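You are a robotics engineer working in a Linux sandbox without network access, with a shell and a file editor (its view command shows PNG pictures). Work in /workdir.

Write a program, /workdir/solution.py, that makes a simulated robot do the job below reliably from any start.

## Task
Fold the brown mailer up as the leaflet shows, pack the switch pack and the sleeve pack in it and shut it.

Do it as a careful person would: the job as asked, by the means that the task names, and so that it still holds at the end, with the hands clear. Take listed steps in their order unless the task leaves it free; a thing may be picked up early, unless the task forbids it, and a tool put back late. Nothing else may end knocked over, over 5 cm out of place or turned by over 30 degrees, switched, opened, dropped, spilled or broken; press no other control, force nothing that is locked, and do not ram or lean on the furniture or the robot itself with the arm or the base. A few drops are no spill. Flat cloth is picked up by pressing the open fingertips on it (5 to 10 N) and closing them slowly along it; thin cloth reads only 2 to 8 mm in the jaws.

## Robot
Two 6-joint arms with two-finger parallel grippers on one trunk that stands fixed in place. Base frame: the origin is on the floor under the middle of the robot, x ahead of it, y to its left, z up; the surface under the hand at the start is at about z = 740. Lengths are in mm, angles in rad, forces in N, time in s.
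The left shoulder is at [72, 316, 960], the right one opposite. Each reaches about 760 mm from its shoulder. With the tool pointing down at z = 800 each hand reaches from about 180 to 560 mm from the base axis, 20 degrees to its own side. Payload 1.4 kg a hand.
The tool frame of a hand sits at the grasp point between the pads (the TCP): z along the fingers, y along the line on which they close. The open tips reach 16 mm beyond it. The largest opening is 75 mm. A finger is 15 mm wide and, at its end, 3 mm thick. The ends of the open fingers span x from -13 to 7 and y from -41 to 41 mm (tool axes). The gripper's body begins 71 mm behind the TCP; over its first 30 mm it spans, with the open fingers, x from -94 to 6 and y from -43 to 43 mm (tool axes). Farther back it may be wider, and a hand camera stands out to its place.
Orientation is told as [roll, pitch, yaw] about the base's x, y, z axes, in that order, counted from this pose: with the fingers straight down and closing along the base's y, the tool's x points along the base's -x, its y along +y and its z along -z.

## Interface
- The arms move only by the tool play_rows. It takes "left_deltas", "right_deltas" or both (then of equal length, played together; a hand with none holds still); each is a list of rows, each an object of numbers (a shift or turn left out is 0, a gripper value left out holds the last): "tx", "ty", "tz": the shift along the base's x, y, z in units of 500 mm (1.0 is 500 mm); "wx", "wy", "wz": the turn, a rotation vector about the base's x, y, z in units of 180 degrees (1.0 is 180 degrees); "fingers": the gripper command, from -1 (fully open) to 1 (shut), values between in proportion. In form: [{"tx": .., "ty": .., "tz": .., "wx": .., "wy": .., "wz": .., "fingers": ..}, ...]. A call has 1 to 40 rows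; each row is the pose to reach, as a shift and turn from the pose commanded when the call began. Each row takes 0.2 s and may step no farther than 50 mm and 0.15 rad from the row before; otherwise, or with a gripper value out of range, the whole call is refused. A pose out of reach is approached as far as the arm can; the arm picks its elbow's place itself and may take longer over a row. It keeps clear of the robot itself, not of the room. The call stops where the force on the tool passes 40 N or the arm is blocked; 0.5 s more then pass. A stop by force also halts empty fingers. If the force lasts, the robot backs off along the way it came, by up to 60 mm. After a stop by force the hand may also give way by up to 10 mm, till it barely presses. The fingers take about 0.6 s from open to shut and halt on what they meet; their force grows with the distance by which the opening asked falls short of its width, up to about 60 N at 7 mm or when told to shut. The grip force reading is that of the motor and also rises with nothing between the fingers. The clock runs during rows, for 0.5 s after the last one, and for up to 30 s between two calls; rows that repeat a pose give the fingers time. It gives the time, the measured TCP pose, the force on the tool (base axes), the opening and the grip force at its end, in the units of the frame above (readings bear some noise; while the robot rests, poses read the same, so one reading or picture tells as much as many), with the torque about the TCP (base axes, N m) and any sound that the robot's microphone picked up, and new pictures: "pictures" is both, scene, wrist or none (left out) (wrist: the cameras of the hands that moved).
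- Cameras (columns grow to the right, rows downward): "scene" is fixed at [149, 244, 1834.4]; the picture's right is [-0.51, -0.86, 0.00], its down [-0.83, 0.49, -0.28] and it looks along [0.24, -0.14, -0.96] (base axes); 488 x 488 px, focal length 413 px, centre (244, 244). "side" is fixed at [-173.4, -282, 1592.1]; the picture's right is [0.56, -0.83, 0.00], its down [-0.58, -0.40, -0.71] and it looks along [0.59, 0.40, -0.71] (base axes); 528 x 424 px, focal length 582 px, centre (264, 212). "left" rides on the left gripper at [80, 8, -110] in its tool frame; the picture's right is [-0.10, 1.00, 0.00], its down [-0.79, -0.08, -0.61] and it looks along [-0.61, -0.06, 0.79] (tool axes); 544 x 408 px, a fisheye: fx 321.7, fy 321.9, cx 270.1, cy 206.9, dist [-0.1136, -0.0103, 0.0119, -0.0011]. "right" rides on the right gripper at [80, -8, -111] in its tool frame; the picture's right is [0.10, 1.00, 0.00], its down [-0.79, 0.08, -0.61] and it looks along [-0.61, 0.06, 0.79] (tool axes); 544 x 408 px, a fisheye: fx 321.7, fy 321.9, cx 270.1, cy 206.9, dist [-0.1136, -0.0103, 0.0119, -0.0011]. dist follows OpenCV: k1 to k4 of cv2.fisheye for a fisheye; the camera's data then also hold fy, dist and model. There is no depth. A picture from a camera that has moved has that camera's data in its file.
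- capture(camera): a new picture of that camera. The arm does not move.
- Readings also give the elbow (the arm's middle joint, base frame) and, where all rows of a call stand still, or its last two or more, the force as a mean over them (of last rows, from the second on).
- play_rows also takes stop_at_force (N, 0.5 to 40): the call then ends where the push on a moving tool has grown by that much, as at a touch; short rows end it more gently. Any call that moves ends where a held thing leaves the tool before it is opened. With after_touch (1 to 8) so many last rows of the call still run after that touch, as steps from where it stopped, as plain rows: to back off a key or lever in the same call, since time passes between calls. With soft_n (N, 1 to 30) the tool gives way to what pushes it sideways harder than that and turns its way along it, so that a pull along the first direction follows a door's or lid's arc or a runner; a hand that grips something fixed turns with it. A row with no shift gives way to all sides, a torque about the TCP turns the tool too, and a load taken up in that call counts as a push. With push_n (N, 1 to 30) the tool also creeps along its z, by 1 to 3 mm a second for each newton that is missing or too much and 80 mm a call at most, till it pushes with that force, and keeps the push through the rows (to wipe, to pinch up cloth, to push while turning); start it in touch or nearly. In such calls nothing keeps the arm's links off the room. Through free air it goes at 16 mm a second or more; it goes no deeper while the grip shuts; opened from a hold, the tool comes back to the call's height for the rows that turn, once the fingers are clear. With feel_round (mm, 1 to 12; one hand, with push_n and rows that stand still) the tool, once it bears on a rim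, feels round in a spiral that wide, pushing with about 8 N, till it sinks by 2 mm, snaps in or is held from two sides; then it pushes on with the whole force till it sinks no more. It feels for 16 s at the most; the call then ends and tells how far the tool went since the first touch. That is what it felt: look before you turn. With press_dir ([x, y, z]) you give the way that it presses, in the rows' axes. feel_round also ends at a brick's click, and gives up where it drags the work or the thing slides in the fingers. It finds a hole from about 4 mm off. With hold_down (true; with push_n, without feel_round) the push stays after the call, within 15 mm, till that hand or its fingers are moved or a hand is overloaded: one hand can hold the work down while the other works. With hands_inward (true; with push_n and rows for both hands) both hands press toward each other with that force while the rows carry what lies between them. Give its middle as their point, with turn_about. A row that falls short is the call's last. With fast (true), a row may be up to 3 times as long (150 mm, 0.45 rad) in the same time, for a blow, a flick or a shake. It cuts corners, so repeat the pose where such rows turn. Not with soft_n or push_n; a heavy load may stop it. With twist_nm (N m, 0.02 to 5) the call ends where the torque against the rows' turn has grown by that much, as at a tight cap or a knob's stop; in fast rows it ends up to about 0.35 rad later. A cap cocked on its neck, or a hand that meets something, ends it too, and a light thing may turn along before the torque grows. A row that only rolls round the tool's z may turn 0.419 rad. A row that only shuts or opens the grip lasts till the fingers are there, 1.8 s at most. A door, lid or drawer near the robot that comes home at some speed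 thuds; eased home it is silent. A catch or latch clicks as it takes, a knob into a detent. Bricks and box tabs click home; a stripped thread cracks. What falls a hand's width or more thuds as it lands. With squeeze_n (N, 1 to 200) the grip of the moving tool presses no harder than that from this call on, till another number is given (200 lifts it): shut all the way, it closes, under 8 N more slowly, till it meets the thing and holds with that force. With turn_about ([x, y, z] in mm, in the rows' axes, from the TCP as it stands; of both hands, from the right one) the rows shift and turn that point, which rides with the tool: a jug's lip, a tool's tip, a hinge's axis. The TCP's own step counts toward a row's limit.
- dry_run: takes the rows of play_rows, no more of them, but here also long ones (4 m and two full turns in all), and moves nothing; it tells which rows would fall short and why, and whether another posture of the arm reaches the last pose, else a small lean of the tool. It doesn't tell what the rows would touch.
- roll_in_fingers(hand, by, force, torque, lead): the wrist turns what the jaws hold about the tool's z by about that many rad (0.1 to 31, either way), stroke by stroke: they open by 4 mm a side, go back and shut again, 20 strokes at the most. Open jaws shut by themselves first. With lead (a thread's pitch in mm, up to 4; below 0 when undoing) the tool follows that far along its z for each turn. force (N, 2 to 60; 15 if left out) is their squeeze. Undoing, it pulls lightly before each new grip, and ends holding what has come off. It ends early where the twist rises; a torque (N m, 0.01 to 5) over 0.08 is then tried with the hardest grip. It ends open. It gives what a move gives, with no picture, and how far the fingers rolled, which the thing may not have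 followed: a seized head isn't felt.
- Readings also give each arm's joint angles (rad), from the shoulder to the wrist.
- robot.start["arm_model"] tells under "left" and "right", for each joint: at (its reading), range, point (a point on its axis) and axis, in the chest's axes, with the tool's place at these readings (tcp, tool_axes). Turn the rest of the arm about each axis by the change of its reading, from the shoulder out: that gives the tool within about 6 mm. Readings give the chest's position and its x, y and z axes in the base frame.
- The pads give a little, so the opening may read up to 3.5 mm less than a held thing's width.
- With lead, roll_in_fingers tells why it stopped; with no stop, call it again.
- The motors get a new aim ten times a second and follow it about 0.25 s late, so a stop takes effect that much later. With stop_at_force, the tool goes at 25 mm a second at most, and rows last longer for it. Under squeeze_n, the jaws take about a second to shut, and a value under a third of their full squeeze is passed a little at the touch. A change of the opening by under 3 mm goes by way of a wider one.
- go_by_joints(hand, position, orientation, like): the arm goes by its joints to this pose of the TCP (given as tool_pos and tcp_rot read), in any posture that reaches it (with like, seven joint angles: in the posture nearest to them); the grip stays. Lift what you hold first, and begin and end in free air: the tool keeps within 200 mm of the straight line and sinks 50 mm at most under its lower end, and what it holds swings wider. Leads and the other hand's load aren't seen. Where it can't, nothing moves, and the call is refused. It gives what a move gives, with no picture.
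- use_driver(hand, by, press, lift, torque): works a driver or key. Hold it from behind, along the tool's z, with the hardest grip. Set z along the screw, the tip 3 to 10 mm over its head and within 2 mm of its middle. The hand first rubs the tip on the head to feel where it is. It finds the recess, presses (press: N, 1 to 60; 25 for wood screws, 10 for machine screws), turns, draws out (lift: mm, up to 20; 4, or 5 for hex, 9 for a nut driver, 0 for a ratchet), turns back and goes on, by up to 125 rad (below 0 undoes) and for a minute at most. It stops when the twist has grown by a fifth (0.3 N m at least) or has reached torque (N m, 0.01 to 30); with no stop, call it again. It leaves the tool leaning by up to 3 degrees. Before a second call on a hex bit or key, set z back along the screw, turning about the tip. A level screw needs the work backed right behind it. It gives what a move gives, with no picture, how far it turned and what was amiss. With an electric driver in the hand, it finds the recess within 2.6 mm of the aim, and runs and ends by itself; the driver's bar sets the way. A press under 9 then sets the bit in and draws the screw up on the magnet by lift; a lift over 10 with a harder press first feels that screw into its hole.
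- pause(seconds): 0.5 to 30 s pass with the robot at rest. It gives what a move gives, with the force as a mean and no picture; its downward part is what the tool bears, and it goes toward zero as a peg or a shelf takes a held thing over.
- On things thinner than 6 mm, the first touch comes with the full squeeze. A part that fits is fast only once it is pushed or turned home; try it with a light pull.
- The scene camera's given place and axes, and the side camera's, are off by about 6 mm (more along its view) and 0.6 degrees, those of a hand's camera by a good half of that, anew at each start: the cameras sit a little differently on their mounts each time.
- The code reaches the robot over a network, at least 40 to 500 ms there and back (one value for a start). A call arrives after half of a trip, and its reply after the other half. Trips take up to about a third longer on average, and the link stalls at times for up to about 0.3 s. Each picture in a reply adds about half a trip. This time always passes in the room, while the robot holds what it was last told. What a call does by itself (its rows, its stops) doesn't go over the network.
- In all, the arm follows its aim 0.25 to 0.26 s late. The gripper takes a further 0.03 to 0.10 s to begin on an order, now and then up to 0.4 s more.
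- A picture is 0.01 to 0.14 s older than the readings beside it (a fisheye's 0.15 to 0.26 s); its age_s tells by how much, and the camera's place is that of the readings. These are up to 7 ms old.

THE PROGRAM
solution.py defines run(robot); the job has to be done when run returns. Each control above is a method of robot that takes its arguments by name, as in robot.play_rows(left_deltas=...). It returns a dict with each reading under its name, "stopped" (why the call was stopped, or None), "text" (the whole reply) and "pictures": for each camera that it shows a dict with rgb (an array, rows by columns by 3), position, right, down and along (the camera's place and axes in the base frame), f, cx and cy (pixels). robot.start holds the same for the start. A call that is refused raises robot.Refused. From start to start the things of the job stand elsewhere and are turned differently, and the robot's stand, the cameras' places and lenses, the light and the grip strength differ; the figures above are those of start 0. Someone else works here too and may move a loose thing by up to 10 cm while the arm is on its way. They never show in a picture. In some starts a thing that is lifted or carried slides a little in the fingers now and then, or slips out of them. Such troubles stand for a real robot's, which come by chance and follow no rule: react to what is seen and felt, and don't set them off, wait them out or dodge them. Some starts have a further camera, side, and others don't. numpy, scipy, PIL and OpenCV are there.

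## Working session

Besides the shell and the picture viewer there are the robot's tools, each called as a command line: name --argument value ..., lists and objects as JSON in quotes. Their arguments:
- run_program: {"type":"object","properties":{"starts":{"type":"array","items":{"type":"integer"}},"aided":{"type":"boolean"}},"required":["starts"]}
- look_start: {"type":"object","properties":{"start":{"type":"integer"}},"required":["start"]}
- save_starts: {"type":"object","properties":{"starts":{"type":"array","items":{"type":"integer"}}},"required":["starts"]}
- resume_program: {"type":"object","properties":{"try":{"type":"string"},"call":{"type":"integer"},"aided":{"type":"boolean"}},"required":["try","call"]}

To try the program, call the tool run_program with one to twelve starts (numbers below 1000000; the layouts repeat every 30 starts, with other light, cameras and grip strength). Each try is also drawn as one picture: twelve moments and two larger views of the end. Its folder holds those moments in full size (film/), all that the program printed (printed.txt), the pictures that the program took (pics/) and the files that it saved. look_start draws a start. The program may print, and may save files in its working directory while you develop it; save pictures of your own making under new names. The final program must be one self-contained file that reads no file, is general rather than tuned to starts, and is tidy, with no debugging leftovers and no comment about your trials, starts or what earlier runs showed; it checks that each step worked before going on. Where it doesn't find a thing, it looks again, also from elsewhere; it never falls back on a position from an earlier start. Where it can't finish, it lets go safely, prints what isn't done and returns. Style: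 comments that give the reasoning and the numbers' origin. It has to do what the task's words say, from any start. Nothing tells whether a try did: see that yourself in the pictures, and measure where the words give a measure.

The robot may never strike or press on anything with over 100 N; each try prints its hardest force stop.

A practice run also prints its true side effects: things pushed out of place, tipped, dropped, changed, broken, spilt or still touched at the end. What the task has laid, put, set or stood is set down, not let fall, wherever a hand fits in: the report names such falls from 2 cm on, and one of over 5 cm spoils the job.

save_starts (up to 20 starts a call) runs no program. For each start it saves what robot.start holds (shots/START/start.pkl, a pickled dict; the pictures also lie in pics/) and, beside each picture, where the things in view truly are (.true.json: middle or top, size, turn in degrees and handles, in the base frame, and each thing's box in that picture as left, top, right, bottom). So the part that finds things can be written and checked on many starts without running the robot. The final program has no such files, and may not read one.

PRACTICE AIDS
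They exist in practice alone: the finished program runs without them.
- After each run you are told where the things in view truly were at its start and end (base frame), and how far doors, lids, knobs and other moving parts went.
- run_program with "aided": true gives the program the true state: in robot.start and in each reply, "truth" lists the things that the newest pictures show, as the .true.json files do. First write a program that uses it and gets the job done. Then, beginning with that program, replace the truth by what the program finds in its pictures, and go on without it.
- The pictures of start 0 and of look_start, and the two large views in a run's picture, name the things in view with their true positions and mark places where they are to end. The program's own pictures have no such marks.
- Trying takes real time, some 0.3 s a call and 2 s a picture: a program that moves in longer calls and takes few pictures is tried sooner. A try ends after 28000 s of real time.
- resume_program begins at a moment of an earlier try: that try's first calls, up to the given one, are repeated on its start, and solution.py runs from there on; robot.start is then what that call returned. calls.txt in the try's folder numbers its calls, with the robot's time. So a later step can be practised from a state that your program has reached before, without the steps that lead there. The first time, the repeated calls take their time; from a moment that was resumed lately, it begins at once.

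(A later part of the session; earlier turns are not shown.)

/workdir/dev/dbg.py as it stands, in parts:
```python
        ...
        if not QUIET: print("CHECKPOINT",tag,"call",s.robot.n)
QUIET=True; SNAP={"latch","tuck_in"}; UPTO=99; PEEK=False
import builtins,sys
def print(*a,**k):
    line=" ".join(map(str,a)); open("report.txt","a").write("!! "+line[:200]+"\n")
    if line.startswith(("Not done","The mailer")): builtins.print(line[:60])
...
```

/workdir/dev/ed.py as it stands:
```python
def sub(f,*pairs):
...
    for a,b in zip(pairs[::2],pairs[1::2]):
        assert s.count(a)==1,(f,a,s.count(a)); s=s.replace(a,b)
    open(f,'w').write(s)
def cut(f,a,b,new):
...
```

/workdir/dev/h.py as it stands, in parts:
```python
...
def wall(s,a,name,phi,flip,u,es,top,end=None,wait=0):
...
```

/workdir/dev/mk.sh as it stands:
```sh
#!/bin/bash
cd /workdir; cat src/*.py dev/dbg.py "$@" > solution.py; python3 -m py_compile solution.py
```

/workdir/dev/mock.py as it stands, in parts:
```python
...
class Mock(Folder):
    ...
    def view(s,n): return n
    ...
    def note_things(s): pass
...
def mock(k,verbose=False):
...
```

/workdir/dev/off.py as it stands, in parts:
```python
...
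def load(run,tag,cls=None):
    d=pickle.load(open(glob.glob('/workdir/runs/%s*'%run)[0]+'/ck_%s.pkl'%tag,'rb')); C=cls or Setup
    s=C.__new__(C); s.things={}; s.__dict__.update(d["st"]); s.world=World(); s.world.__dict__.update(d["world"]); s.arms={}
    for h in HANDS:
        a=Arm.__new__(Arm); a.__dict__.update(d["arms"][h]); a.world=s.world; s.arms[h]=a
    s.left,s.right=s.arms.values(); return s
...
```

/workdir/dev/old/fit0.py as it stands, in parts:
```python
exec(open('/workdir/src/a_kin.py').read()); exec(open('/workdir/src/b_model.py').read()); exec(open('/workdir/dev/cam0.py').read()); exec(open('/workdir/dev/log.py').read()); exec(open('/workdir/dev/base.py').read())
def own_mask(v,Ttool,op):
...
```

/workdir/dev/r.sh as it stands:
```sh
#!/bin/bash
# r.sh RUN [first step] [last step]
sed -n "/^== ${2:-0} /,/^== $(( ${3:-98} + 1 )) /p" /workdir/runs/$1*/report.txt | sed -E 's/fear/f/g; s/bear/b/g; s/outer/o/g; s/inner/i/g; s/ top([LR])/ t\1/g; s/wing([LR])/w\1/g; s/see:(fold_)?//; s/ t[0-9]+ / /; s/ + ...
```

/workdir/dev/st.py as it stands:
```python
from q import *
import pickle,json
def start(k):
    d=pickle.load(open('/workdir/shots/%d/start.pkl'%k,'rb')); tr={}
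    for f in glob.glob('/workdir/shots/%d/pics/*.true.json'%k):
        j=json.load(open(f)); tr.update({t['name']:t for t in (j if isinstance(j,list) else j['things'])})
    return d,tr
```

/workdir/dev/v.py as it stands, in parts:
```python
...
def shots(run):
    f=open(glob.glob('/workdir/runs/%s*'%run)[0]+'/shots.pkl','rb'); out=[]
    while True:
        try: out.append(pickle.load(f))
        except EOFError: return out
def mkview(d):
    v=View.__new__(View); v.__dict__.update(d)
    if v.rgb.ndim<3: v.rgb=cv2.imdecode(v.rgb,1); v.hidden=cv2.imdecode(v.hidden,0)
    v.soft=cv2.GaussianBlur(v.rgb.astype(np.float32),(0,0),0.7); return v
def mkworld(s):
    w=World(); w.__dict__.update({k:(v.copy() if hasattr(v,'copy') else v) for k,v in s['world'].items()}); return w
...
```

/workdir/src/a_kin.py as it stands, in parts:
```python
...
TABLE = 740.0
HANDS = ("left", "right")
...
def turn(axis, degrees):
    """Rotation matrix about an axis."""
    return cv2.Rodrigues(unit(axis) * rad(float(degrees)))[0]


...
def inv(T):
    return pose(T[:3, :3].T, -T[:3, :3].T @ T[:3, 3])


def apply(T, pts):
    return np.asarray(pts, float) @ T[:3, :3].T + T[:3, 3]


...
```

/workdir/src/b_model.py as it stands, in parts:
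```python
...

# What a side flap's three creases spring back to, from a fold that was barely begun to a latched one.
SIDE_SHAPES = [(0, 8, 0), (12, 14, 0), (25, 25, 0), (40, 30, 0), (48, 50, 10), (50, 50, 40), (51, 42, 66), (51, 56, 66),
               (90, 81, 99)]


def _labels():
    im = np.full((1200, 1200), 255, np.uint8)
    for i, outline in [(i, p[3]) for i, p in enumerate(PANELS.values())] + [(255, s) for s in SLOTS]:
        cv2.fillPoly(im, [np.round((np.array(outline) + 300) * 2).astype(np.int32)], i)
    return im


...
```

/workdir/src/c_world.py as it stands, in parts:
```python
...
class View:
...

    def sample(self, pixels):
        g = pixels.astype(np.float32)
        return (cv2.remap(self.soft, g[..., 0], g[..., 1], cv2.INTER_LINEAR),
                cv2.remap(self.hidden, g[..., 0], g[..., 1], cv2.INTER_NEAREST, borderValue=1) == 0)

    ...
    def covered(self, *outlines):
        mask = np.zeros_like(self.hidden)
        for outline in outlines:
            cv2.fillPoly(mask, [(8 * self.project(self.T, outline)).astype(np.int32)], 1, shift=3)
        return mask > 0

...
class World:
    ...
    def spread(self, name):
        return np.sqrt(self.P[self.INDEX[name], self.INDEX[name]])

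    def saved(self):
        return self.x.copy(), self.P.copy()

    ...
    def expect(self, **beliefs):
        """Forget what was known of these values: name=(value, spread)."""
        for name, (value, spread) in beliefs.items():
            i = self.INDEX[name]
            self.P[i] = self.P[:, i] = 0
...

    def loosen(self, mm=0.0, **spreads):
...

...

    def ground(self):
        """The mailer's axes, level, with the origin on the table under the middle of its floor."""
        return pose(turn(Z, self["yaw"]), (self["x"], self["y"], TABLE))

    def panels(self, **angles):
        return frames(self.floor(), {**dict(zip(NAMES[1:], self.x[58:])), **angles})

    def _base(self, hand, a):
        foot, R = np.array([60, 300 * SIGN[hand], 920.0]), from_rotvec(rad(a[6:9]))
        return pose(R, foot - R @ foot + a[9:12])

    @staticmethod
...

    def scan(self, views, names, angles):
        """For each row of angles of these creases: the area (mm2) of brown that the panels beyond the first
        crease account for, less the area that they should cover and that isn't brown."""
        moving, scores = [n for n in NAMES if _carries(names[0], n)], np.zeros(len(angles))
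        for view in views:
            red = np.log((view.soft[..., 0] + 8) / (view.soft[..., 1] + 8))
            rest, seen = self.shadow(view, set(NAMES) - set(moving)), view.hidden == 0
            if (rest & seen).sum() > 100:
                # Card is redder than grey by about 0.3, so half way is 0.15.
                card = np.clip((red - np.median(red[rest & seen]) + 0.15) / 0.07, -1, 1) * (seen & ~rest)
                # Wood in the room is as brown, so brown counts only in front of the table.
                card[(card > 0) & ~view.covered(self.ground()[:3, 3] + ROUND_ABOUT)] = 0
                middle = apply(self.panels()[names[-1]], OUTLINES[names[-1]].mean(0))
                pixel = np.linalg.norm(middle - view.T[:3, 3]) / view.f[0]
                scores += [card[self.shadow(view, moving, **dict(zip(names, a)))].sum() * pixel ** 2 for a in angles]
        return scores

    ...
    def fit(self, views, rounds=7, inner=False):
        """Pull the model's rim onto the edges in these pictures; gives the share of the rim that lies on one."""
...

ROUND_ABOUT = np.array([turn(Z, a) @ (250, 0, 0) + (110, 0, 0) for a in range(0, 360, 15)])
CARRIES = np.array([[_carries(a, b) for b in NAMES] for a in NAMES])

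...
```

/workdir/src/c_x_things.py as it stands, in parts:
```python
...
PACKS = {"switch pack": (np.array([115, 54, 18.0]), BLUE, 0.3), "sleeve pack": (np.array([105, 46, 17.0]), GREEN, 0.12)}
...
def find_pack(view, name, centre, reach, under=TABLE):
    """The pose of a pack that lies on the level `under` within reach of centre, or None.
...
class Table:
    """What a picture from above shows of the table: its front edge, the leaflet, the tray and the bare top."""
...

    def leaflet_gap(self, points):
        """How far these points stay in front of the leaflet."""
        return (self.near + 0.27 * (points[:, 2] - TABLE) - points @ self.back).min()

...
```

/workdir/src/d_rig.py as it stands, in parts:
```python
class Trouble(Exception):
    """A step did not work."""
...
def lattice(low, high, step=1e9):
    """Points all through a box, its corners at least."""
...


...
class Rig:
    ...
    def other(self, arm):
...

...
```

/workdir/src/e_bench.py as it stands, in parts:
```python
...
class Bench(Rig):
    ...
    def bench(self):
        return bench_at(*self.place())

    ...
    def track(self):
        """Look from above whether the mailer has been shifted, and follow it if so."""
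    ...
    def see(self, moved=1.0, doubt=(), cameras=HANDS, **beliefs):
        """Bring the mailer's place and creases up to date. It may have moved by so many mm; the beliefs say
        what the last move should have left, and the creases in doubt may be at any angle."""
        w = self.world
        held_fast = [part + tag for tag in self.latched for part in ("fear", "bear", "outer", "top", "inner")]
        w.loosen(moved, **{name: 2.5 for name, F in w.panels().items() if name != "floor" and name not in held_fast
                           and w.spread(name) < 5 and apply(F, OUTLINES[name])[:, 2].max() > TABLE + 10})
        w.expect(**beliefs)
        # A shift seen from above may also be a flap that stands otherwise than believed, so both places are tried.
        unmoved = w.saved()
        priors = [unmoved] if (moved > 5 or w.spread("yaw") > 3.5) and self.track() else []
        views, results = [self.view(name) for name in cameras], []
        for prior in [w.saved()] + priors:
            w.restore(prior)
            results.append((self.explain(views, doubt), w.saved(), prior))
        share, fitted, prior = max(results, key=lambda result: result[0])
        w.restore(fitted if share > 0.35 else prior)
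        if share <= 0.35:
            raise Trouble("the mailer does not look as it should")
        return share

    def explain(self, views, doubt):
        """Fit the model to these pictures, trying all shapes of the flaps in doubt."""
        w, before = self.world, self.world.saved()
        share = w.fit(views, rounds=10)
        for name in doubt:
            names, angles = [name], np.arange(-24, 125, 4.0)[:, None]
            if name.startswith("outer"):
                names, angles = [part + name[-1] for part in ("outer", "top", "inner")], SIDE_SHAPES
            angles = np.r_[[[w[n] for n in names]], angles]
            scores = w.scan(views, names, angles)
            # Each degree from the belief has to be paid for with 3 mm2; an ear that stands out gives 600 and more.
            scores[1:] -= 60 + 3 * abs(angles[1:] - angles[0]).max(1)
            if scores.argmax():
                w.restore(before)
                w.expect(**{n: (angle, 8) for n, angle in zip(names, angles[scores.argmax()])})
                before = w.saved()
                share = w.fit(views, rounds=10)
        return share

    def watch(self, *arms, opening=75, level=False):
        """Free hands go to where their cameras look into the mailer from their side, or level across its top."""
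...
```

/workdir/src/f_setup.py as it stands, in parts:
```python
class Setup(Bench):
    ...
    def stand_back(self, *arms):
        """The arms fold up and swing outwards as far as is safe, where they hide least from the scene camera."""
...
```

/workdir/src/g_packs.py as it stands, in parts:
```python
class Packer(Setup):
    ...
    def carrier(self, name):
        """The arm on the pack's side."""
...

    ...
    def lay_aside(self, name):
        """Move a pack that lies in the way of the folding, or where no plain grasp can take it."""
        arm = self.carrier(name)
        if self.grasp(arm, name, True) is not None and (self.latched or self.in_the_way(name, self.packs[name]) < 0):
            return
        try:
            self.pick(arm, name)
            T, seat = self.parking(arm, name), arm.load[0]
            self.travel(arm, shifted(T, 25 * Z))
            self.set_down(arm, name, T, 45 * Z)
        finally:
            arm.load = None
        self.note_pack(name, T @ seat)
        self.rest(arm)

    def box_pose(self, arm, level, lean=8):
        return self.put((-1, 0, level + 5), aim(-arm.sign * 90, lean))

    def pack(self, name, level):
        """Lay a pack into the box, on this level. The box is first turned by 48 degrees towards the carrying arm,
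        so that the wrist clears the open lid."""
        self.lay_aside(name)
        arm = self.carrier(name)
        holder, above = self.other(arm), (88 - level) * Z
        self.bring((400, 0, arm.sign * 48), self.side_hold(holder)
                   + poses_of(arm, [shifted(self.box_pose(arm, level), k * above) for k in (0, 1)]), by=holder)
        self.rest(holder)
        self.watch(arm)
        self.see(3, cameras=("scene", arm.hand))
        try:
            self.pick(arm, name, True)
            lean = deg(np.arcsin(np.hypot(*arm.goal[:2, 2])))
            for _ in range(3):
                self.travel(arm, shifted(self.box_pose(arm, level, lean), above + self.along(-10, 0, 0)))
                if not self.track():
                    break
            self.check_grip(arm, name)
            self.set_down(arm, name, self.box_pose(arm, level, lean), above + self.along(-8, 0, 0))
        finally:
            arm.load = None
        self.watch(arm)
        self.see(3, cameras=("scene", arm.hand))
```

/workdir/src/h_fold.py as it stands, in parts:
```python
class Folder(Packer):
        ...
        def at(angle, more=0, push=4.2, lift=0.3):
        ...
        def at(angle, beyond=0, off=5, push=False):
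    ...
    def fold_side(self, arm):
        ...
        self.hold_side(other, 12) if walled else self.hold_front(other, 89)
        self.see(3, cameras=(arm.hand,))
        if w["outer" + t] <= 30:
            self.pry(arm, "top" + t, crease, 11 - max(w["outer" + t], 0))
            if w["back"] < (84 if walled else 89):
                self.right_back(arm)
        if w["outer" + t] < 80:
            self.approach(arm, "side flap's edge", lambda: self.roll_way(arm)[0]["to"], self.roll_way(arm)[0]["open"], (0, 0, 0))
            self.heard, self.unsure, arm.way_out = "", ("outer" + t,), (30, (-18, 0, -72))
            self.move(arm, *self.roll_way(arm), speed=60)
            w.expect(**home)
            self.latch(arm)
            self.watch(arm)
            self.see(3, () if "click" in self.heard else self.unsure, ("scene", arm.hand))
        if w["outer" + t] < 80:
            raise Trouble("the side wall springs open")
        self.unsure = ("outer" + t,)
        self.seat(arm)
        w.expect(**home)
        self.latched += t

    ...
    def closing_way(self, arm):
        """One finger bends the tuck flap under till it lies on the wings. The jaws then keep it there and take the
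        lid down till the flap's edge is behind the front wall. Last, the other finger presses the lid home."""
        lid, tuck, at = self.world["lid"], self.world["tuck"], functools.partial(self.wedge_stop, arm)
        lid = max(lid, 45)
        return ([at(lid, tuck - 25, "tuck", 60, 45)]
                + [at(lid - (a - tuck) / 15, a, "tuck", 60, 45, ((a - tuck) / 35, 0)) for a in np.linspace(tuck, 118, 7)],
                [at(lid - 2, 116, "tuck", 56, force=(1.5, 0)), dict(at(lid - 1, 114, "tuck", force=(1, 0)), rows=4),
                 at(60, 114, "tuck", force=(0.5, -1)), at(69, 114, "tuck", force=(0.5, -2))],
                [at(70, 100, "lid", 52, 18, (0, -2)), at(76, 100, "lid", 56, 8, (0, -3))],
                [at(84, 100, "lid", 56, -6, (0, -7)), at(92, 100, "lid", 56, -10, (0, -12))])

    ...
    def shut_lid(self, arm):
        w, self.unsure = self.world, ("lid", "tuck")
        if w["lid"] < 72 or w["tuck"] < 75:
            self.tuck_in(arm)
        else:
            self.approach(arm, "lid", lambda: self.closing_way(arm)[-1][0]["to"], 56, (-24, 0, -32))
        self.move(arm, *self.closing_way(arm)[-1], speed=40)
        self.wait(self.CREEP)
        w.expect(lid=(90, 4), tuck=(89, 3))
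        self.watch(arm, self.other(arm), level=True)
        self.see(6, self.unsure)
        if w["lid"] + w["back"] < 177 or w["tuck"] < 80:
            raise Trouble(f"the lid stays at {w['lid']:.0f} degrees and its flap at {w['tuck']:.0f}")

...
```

View /workdir/dev/a.png

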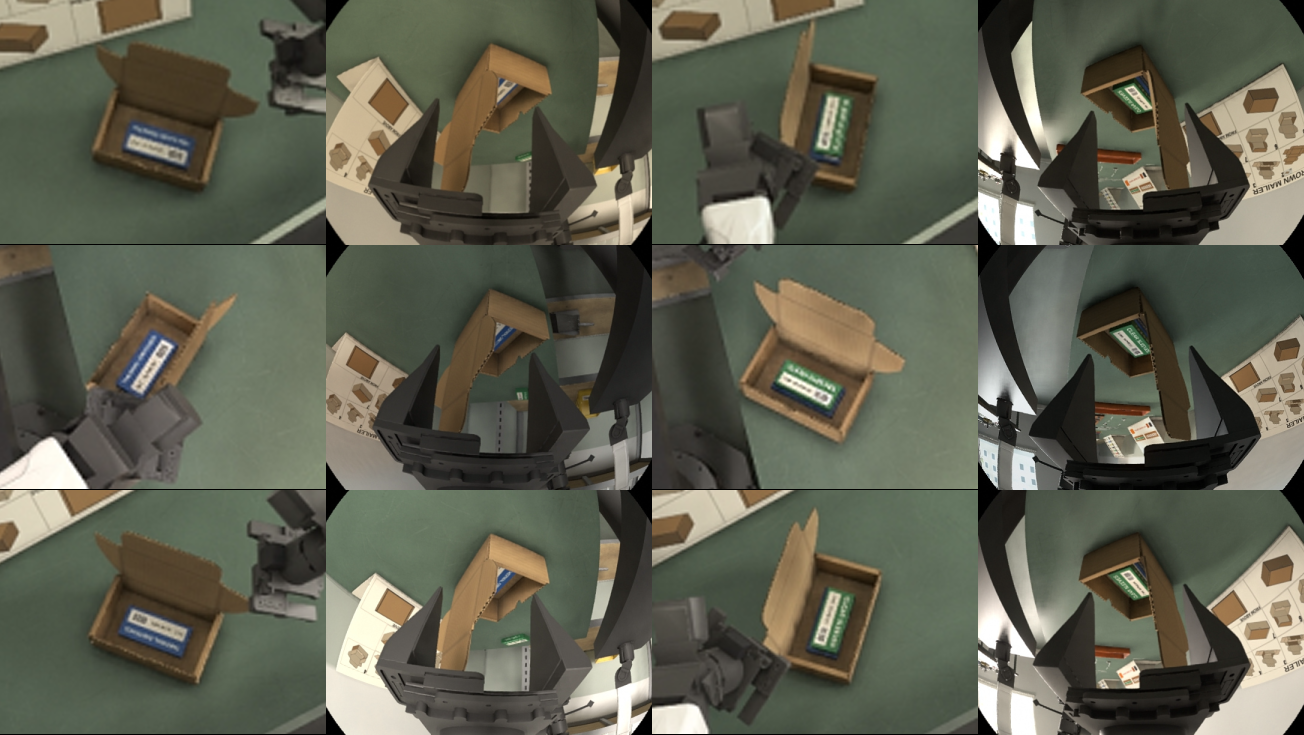

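```bash
cd /workdir/dev; cat ed.py; cat mock.py | head -60; python3 - <<'E'
from ed import *
sub('e_bench.py','''        # A shift seen from above may also be a flap that stands otherwise than believed, so both places are tried.
        unmoved = w.saved()
        priors = [unmoved] if (moved > 5 or w.spread("yaw") > 3.5) and self.track() else []
        views, results = [self.view(name) for name in cameras], []
        for prior in [w.saved()] + priors:
''','''        # A shift seen from above may also be a flap that stands otherwise than believed, so both places are tried.
        priors = [w.saved()]
        if moved > 5 or w.spread("yaw") > 3.5:
            self.track()
            priors.append(w.saved())
        views, results = [self.view(name) for name in cameras], []
        for prior in priors:
''','''            names, angles = [name], np.arange(-24, 125, 4.0)[:, None]
            if name.startswith("outer"):
                names, angles = [part + name[-1] for part in ("outer", "top", "inner")], SIDE_SHAPES
            angles = np.r_[[[w[n] for n in names]], angles]
            scores = w.scan(views, names, angles)
''','''            names, angles = SHAPES.get(name, ([name], np.arange(-24, 125, 4.0)[:, None]))
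            angles = np.r_[[[w[n] for n in names]], angles]
            scores = w.scan(views, names, angles, self.table)
''')
cut('b_model.py','# What a side flap','def _labels','''# What a side flap's three creases spring back to, from a fold that was barely begun to a latched one.
SHAPES = {"side" + tag: ([part + tag for part in ("outer", "top", "inner")],
                         [(0, 8, 0), (12, 14, 0), (25, 25, 0), (40, 30, 0), (48, 50, 10), (50, 50, 40), (51, 42, 66),
                          (51, 56, 66), (90, 81, 99)]) for tag in "LR"}
# The lid after a try to shut it: sprung open, or with the tuck flap ever farther down behind the front wall.
SHAPES["closure"] = ["lid", "tuck"], [(54, 48), (54, 58), (54, 68), (63, 108), (70, 104), (78, 99), (85, 94), (91, 88)]


''')
sub('c_world.py','''    def scan(self, views, names, angles):''','''    def scan(self, views, names, angles, table):''',
'''                # Card is redder than grey by about 0.3, so half way is 0.15.
                card = np.clip((red - np.median(red[rest & seen]) + 0.15) / 0.07, -1, 1) * (seen & ~rest)
''','''                # Card is redder than grey by about 0.3, and less red than the orange tray by about 0.6.
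                red -= np.median(red[rest & seen])
                card = np.clip(np.minimum(red + 0.15, 0.35 - red) / 0.07, -1, 1) * (seen & ~rest)
''','~view.covered(self.ground()[:3, 3] + ROUND_ABOUT)','~table.under(view.ground())',
'''ROUND_ABOUT = np.array([turn(Z, a) @ (250, 0, 0) + (110, 0, 0) for a in range(0, 360, 15)])
''','',
'''    def sample(self, pixels):''','''    def ground(self):
        """For each pixel, the x and y at which its ray comes down to the table's height; far off if it never does."""
        flat = (np.dstack(np.indices(self.hidden.shape)[::-1]) - self.c) / self.f
        r = np.linalg.norm(flat, axis=2, keepdims=True) + 1e-9
        if self.dist is not None:
            t = np.linspace(0, 1.3, 60)
            flat *= np.tan(np.interp(r, t * np.polyval([*self.dist[::-1], 1], t * t), t)) / r
        rays = np.dstack([flat, np.ones_like(r)]) @ self.T[:3, :3].T
        return self.T[:2, 3] + rays[..., :2] * (TABLE - self.T[2, 3]) / np.minimum(rays[..., 2:], -1e-3)

    def sample(self, pixels):''')
sub('c_x_things.py','''    def leaflet_gap(self''','''    def under(self, places):
        """Which of these places (x, y) are on the table, in front of the leaflet."""
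        x, y = np.moveaxis(places, -1, 0)
        return (x > self.edge) & (places @ self.back[:2] < self.near) & (self.ends[0] < y) & (y < self.ends[1])

    def leaflet_gap(self''')
sub('h_fold.py','''"", ("outer" + t,), (30''','''"", ("side" + t,), (30''','''self.unsure = ("outer" + t,)''','''self.unsure = ("side" + t,)''',
'''self.world, ("lid", "tuck")''','''self.world, ("closure",)''',
'''        self.watch(arm, self.other(arm), level=True)
        self.see(6, self.unsure)
        if w["lid"] + w["back"] < 177''','''        self.watch(arm, self.other(arm))
        self.see(6, self.unsure, ("scene", *HANDS))
        if w["lid"] > 72:       # the last few degrees show only from the side
            self.watch(arm, self.other(arm), level=True)
            self.see(lid=(87, 5), tuck=(91, 2))
        if w["lid"] + w["back"] < 177''',
'((a - tuck) / 35, 0)','((a - tuck) / 25, 0)',
'''force=(1.5, 0)), dict(at(lid - 1, 114, "tuck", force=(1, 0)), rows=4),
                 at(60, 114, "tuck", force=(0.5, -1)), at(69, 114, "tuck", force=(0.5, -2))]''','''force=(2.4, 0)), dict(at(lid - 1, 114, "tuck", force=(2, 0)), rows=4),
                 at(60, 114, "tuck", force=(1.8, -1)), at(69, 114, "tuck", force=(1.2, -2))]''')
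sub('g_packs.py','''    def pack(self, name, level):''','''    def packed(self, name, level, *cameras):
        """Whether one of these cameras sees the pack lying within the box's walls."""
        half, B = PACKS[name][0] / 2, self.bench()
        found = (find_pack(self.view(camera), name, B[:3, 3], 45, TABLE + level) for camera in cameras)
        return any(P is not None and (abs(apply(inv(B) @ P, lattice(-half, half))[:, :2]) < (60, 88)).all() for P in found)

    def pack(self, name, level):''',
'''        self.lay_aside(name)
        arm = self.carrier(name)
        holder''','''        if self.packs[name] is None:    # it has left the fingers, and not been seen since
            self.stand_back(self.left, self.right)
            if self.packed(name, level, "scene"):
                return
        self.lay_aside(name)
        arm = self.carrier(name)
        holder''',
'''            arm.load = None
        self.watch(arm)
''','''            arm.load = None
        if not self.packed(name, level, arm.hand, "scene"):
            raise Trouble(f"the {name} is not to be seen in the box")
        self.watch(arm)
''')
E
python3 - <<'E'
from v import *
for r,ns in ((19,(476,493,510,522)),(0,(439,474)),(35,(495,530))):
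  S=shots('077_start%d'%r); by={s['n']:s for s in S}
  tb=Table.__new__(Table); tb.__dict__.update(pickle.load(open(glob.glob('/workdir/runs/077_start%d'%r)[0]+'/ck_s5.pkl','rb'))['st']['tab'])
  for n in ns:
    w=mkworld(by[n]); views=[mkview(d) for d in by[n]['views']]
    A=np.array([(w['lid'],w['tuck'])]+SHAPES['closure'][1])
    print(r,n,w.scan(views[-3:],['lid','tuck'],A,tb).round(), w.scan(views[-2:],['lid','tuck'],A,tb).round())
E
```

```text
def sub(f,*pairs):
    f='/workdir/'+(f if '/' in f else 'src/'+f); s=open(f).read()
    for a,b in zip(pairs[::2],pairs[1::2]):
        assert s.count(a)==1,(f,a,s.count(a)); s=s.replace(a,b)
    open(f,'w').write(s)
def cut(f,a,b,new):
    f='/workdir/'+(f if '/' in f else 'src/'+f); s=open(f).read(); i=s.index(a); j=s.index(b,i+1) if b else len(s); open(f,'w').write(s[:i]+new+s[j:])
"""mock.py k1 k2 .. [v]: kinematic dry run of the whole program on saved layouts"""
from st import *
import sys,time,traceback
class Rb:
    class Refused(Exception): pass
def tele(a,T):
    q=a.world.true_joints(a.hand,T); a.q=a.world.reading_for(a.hand,q,np.zeros(6)); a.told=chain(a.hand,a.q)[-1]
class Mock(Folder):
    rows=0; verbose=False
    def play(s,plans,**o):
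        n=max(map(len,plans.values())); s.rows+=n+4; who=[f.name for f in traceback.extract_stack()[-5:-1] if f.name not in("move","attempt","work")]
        for k in range(n):
            for a,p in plans.items():
                T,F,op=p[min(k,len(p)-1)]; a.order(T,F); tele(a,T)
                if op is not None: a.opening=op if op>0 else {"ear":2,"front wall":2,"back ear":2,"tuck flap":2,"side wall":8.5,"side flap's edge":8.5,"switch pack":54,"sleeve pack":45}.get(a.task,0)
            if k%3 and k<n-1: continue
            for a in plans:
                ld,a.load=a.load,None
                for what,v in (("room",a.room(a.goal)*100),("thing",a.clearance(a.goal,{round(a.opening)},np.concatenate([[(0,0,0)],*[p for n_,p in s.things.items() if n_!=a.task]]),0)-2),("arm",a.clearance(a.goal,{round(a.opening)},crust(s.other(a).solids()),0)+3)):
                    key=(a.tag,what,"/".join(who[-2:]))
                    if v<0: s.bad[key]=min(s.bad.get(key,0),round(v))
                a.load=ld
    def settle(s,*a,**k): pass
    def wait(s,t): s.rows+=5*t
    def track(s): return False
    def view(s,n): return n
    def see(s,moved=1,doubt=(),cameras=(),**b):
        s.world.expect(**{n:((40 if 'ear' in n else 22) if v[1]==15 else v[0],1) for n,v in b.items()})
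        c=s.crowding(s.card())(s.bench())
        if c>8: s.bad["crowd",]=round(c)
    def seat(s,a): s.heard=""; s._n=0; Folder.seat(s,a)
    def release(s,*a):
        if any(x.task=="top" for x in a): s.heard="click"
        Folder.release(s,*a)
    def bring(s,wish,poses,*a,**k):
        if s.verbose:
            D=bench_at(*wish)@inv(s.bench()); th=np.concatenate(list(s.things.values()))
            print("      at wish:",*["%d%s r%.2f c%d"%(i,x.tag,x.room(D@T),x.clearance(D@T,{30},th,0)) for i,(x,T,_) in enumerate(poses) if x.room(D@T)<.08 or x.clearance(D@T,{30},th,0)<8])
        Folder.bring(s,wish,poses,*a,**k)
    def drag(s,g): s.drags+=1; Folder.drag(s,g)
    def survey(s):
        v=View('scene',s.robot.start['pictures']['scene'])
        for a in s.arms.values(): v.hide(v.T,a.solids(),3)
        m=s.tr['brown mailer']; s.world.expect(x=(m['centre'][0],1),y=(m['centre'][1],1),yaw=(m['yaw'],1)); s.note_table(v); s.stand_back(s.left,s.right); s.packs={}
        s.left.bound=max(s.left.bound,s.tr['sleeve pack']['centre'][1]+130)
        for n in PACKS: s.note_pack(n,pose(turn(Z,s.tr[n]['yaw']),s.tr[n]['centre']))
    def note_things(s): pass
    def seat_camera(s,a,v): return True
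    def attempt(s,what,step,*args):
        s.bad={}; s.drags=0; t0=time.process_time()
        try: step(*args)
        except Trouble as e: print("  !!",what,e,s.place().round(),[f.name for f in traceback.extract_tb(e.__traceback__)][2:]); raise
        if s.bad or s.verbose or s.drags>7: print("  ",what,s.place().round(),"t%d cpu%.0f d%d"%(s.rows/5,time.process_time()-t0,s.drags),*[" ".join(k)+"=%d"%v for k,v in s.bad.items()],s.packs[args[0]][:2,3].round() if 'aside' in what else "")
def mock(k,verbose=False):
    global find_pack
    r=Rb(); r.start,tr=start(k); s=Mock(r); s.tr=tr; s.verbose=verbose; s.world.fit=lambda *a,**k:1.0
    Folder.pick.__globals__['find_pack']=lambda v,n,*a:s.packs[n]
    print("start",k); t0=time.time()
    try:
        for st in s.steps(): s.attempt(*st)
19 476 [ 696. 6457. 7325. 7701. 2280. 1317.  394.  210.  100.] [ 170. 3893. 4021. 3698. 2227. 1300.  333.   55.   21.]
19 493 [ 121. 8043. 8961. 9580. 3199. 2045.  917.  134.   90.] [  40. 5367. 5605. 5708. 2908. 1952.  856.   66.   28.]
19 510 [  142.  9820. 10310.  9197.  3278.  2059.   919.    73.    49.] [  86. 5470. 5648. 5269. 2997. 2021.  919.   73.   49.]
19 522 [1470. 4853. 5330. 4735.   10. -238.  124.  396.  235.] [ 243.  -69. -319. -505. -143. -262. -171.    0.    0.]
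0 439 [5232. 5237. 5336. 5083. 2621. 1903. 1004.  285.  112.] [4911. 5013. 5037. 4833. 2525. 1814.  915.  195.   22.]
0 474 [   55. -2494. -2558. -2302.  -699.  -621.  -414.  -123.    68.] [  -13. -1258. -1610. -1963.  -751.  -689.  -482.  -192.     0.]
35 495 [5373. 5312. 5381. 4899. 2476. 1762.  905.  165.   32.] [5074. 5013. 5082. 4861. 2456. 1742.  885.  145.   12.]
35 530 [   85. -1314. -1148. -1001.  -382.  -374.  -259.   -25.    96.] [ -19. -511. -543. -774. -477. -470. -355. -121.    0.]
```

```bash
cd /workdir/dev; python3 - <<'E'
from v import *
for r in (0,8,35,42,61):
    s=[s for s in shots('077_start%d'%r) if s['tag']=='see:shut_lid'][-1]; out=[]
    for l in (80,87,90):
        w=mkworld(s); views=[mkview(d) for d in s['views']][-2:]; w.loosen(1,back=2.5,front=2.5); w.expect(lid=(l,5),tuck=(91,2)); sh=w.fit(views,rounds=10); out.append("%.2f %.1f+%.1f %.0f"%(sh,w['lid'],w['back'],w['tuck']))
    print(r,out)
E
sed -i 's/SNAP={"latch","tuck_in"}/SNAP={"tuck_in"}/' dbg.py; python3 - <<'E'
from ed import *
sub('dev/mock.py',"    def note_things(s): pass","    def note_things(s): pass\n    def packed(s,*a): return True")
E
python3 mock.py 5; cd ..; bash dev/mk.sh
```

```text
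0 ['0.66 78.8+92.8 90', '0.67 88.8+88.9 91', '0.69 90.1+88.4 91']
8 ['0.82 82.6+92.1 91', '0.81 87.9+91.0 91', '0.82 89.6+90.5 91']
35 ['0.69 82.6+92.0 91', '0.68 88.2+89.8 91', '0.69 88.1+90.5 91']
42 ['0.71 81.6+92.0 91', '0.74 87.7+91.1 91', '0.76 89.3+90.6 91']
61 ['0.68 82.3+92.6 91', '0.69 85.9+91.5 91', '0.69 88.0+91.2 91']
start 5
   edge 190 near 684  t1082 cpu 29
```

resume_program --try "runs/077_start19" --call 437 --aided true

```text
start 19: the program ran to its end; ended at 1097 s after 44 calls; force stops 0; side effects: none; picture: runs/078_start19/film.png
truly, at the start (base frame, mm): brown mailer middle [545.0, 37.0, 742.0], turned 54.0 degrees; switch pack middle [554.0, -392.0, 749.0], turned -56.0 degrees; brown mailer inside top [542.0, 39.0, 743.0], turned 54.0 degrees; sleeve pack middle [435.0, 346.0, 748.0], turned 82.0 degrees; brown mailer tuck flap middle [340.0, 186.0, 741.0], turned to 0.0 degrees (shut 90.0, open 0.0); brown mailer left lid wing middle [344.0, 54.0, 742.0], turned to -0.0 degrees (shut 90.0, open 0.0); brown mailer lid middle [406.0, 138.0, 742.0], turned to 0.0 degrees (shut 90.0, open 0.0); brown mailer right lid wing middle [466.0, 223.0, 742.0], turned to -0.0 degrees (shut 90.0, open 0.0); brown mailer back wall middle [475.0, 88.0, 742.0], turned to -0.0 degrees (shut 90.0, open 0.0); brown mailer left back ear middle [409.0, -6.0, 742.0], turned to -0.0 degrees (shut 90.0, open 0.0); scrap tray middle [505.0, -590.0, 754.0], turned -90.0 degrees; rusty switch middle [410.0, -700.0, 744.0], turned -85.0 degrees; brown mailer right back ear middle [543.0, 180.0, 742.0], turned to -0.0 degrees (shut 90.0, open 0.0); brown mailer left outer wall middle [473.0, -64.0, 742.0], turned to -0.0 degrees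 (shut 90.0, open 0.0); brown mailer left wall top middle [453.0, -91.0, 742.0], turned to -0.0 degrees (shut 90.0, open 0.0); brown mailer left inner wall middle [433.0, -118.0, 742.0], turned to -0.0 degrees (shut 90.0, open 0.0)
truly, at the end (base frame, mm): brown mailer middle [417.0, -2.0, 741.0], turned -92.0 degrees; scrap tray middle [505.0, -590.0, 754.0], turned -90.0 degrees; brown mailer right wall top middle [415.0, -92.0, 803.0], turned to 84.6 degrees (shut 90.0, open 0.0); rusty switch middle [410.0, -700.0, 744.0], turned -85.0 degrees; brown mailer left wall top middle [420.0, 89.0, 803.0], turned to 85.3 degrees (shut 90.0, open 0.0); brown mailer right outer wall middle [415.0, -95.0, 772.0], turned to 89.6 degrees (shut 90.0, open 0.0); brown mailer left outer wall middle [420.0, 92.0, 772.0], turned to 89.6 degrees (shut 90.0, open 0.0); brown mailer right inner wall middle [415.0, -88.0, 773.0], turned to 94.7 degrees (shut 90.0, open 0.0); brown mailer right lid wing middle [416.0, -83.0, 778.0], turned to 92.5 degrees (shut 90.0, open 0.0); brown mailer left inner wall middle [420.0, 85.0, 773.0], turned to 94.0 degrees (shut 90.0, open 0.0); switch lead middle [555.0, -687.0, 742.0]; brown mailer front wall middle [360.0, 0.0, 772.0], turned to 89.1 degrees (shut 90.0, open 0.0); brown mailer tuck flap middle [363.0, 0.0, 771.0], turned to 88.3 degrees (shut 90.0, open 0.0); brown mailer lid middle [418.0, -2.0, 800.0], turned to 91.3 degrees (shut 90.0, open 0.0)
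truly, parts that move: brown mailer tuck flap turns from 90 (shut) to 0 (open) degrees: 0 at the start, 0 to 112.5 on the way, 88.3 at the end; brown mailer left lid wing turns from 90 (shut) to 0 (open) degrees: -0 at the start, -34.1 to 153.1 on the way, 91.5 at the end; brown mailer lid turns from 90 (shut) to 0 (open) degrees: 0 at the start, -21.4 to 91.3 on the way, 91.3 at the end; brown mailer right lid wing turns from 90 (shut) to 0 (open) degrees: -0 at the start, -0 to 155 on the way, 92.5 at the end; brown mailer back wall turns from 90 (shut) to 0 (open) degrees: -0 at the start, -0.1 to 146.9 on the way, 91.1 at the end; brown mailer left back ear turns from 90 (shut) to 0 (open) degrees: -0 at the start, -21.9 to 141.7 on the way, 89.5 at the end; brown mailer right back ear turns from 90 (shut) to 0 (open) degrees: -0 at the start, -25.8 to 147.4 on the way, 89.5 at the end; brown mailer left outer wall turns from 90 (shut) to 0 (open) degrees: -0 at the start, -0.3 to 90.4 on the way, 89.6 at the end
The mailer is folded, packed and shut.
```

```bash
cd /workdir; bash dev/r.sh 078_start19 18 18 | cut -c1-150 | tail -9; cd dev; python3 - <<'E'
from ed import *
sub('h_fold.py','lid=(87, 5), tuck=(91, 2)','lid=(89, 5), tuck=(91, 2)','< 177','< 176')
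E
cd ..; bash dev/mk.sh
```

```text
454 tuck_in L (-22,3,121) m(2,-1,2) op60.5 419,-2,-1 e(2,0,0) tuck=107
!!    # 455 stopped in row 14 (left hand): the held thing left the tool; the commanded pose is now the measured one
458 tuck_in L (-35,3,75) m(3,-1,5) op44.3 419,-2,-1 e(2,0,0) lid=75 tuck=102
461 tuck_in L (-43,8,78) m(6,3,7) op56.3 419,-2,-1 e(2,-1,0) lid=77
466 top L (-45,8,69) m(4,3,9) op56.1 419,-2,-1 e(2,0,1) lid=91 tuck=88
474 shut_lid 0.82 422,-2,-2 e(5,0,0) lid=91/85
478 shut_lid 0.80 422,-2,-2 e(5,-0,0) 
ck 479 t1085
!! The mailer is folded, packed and shut.
```

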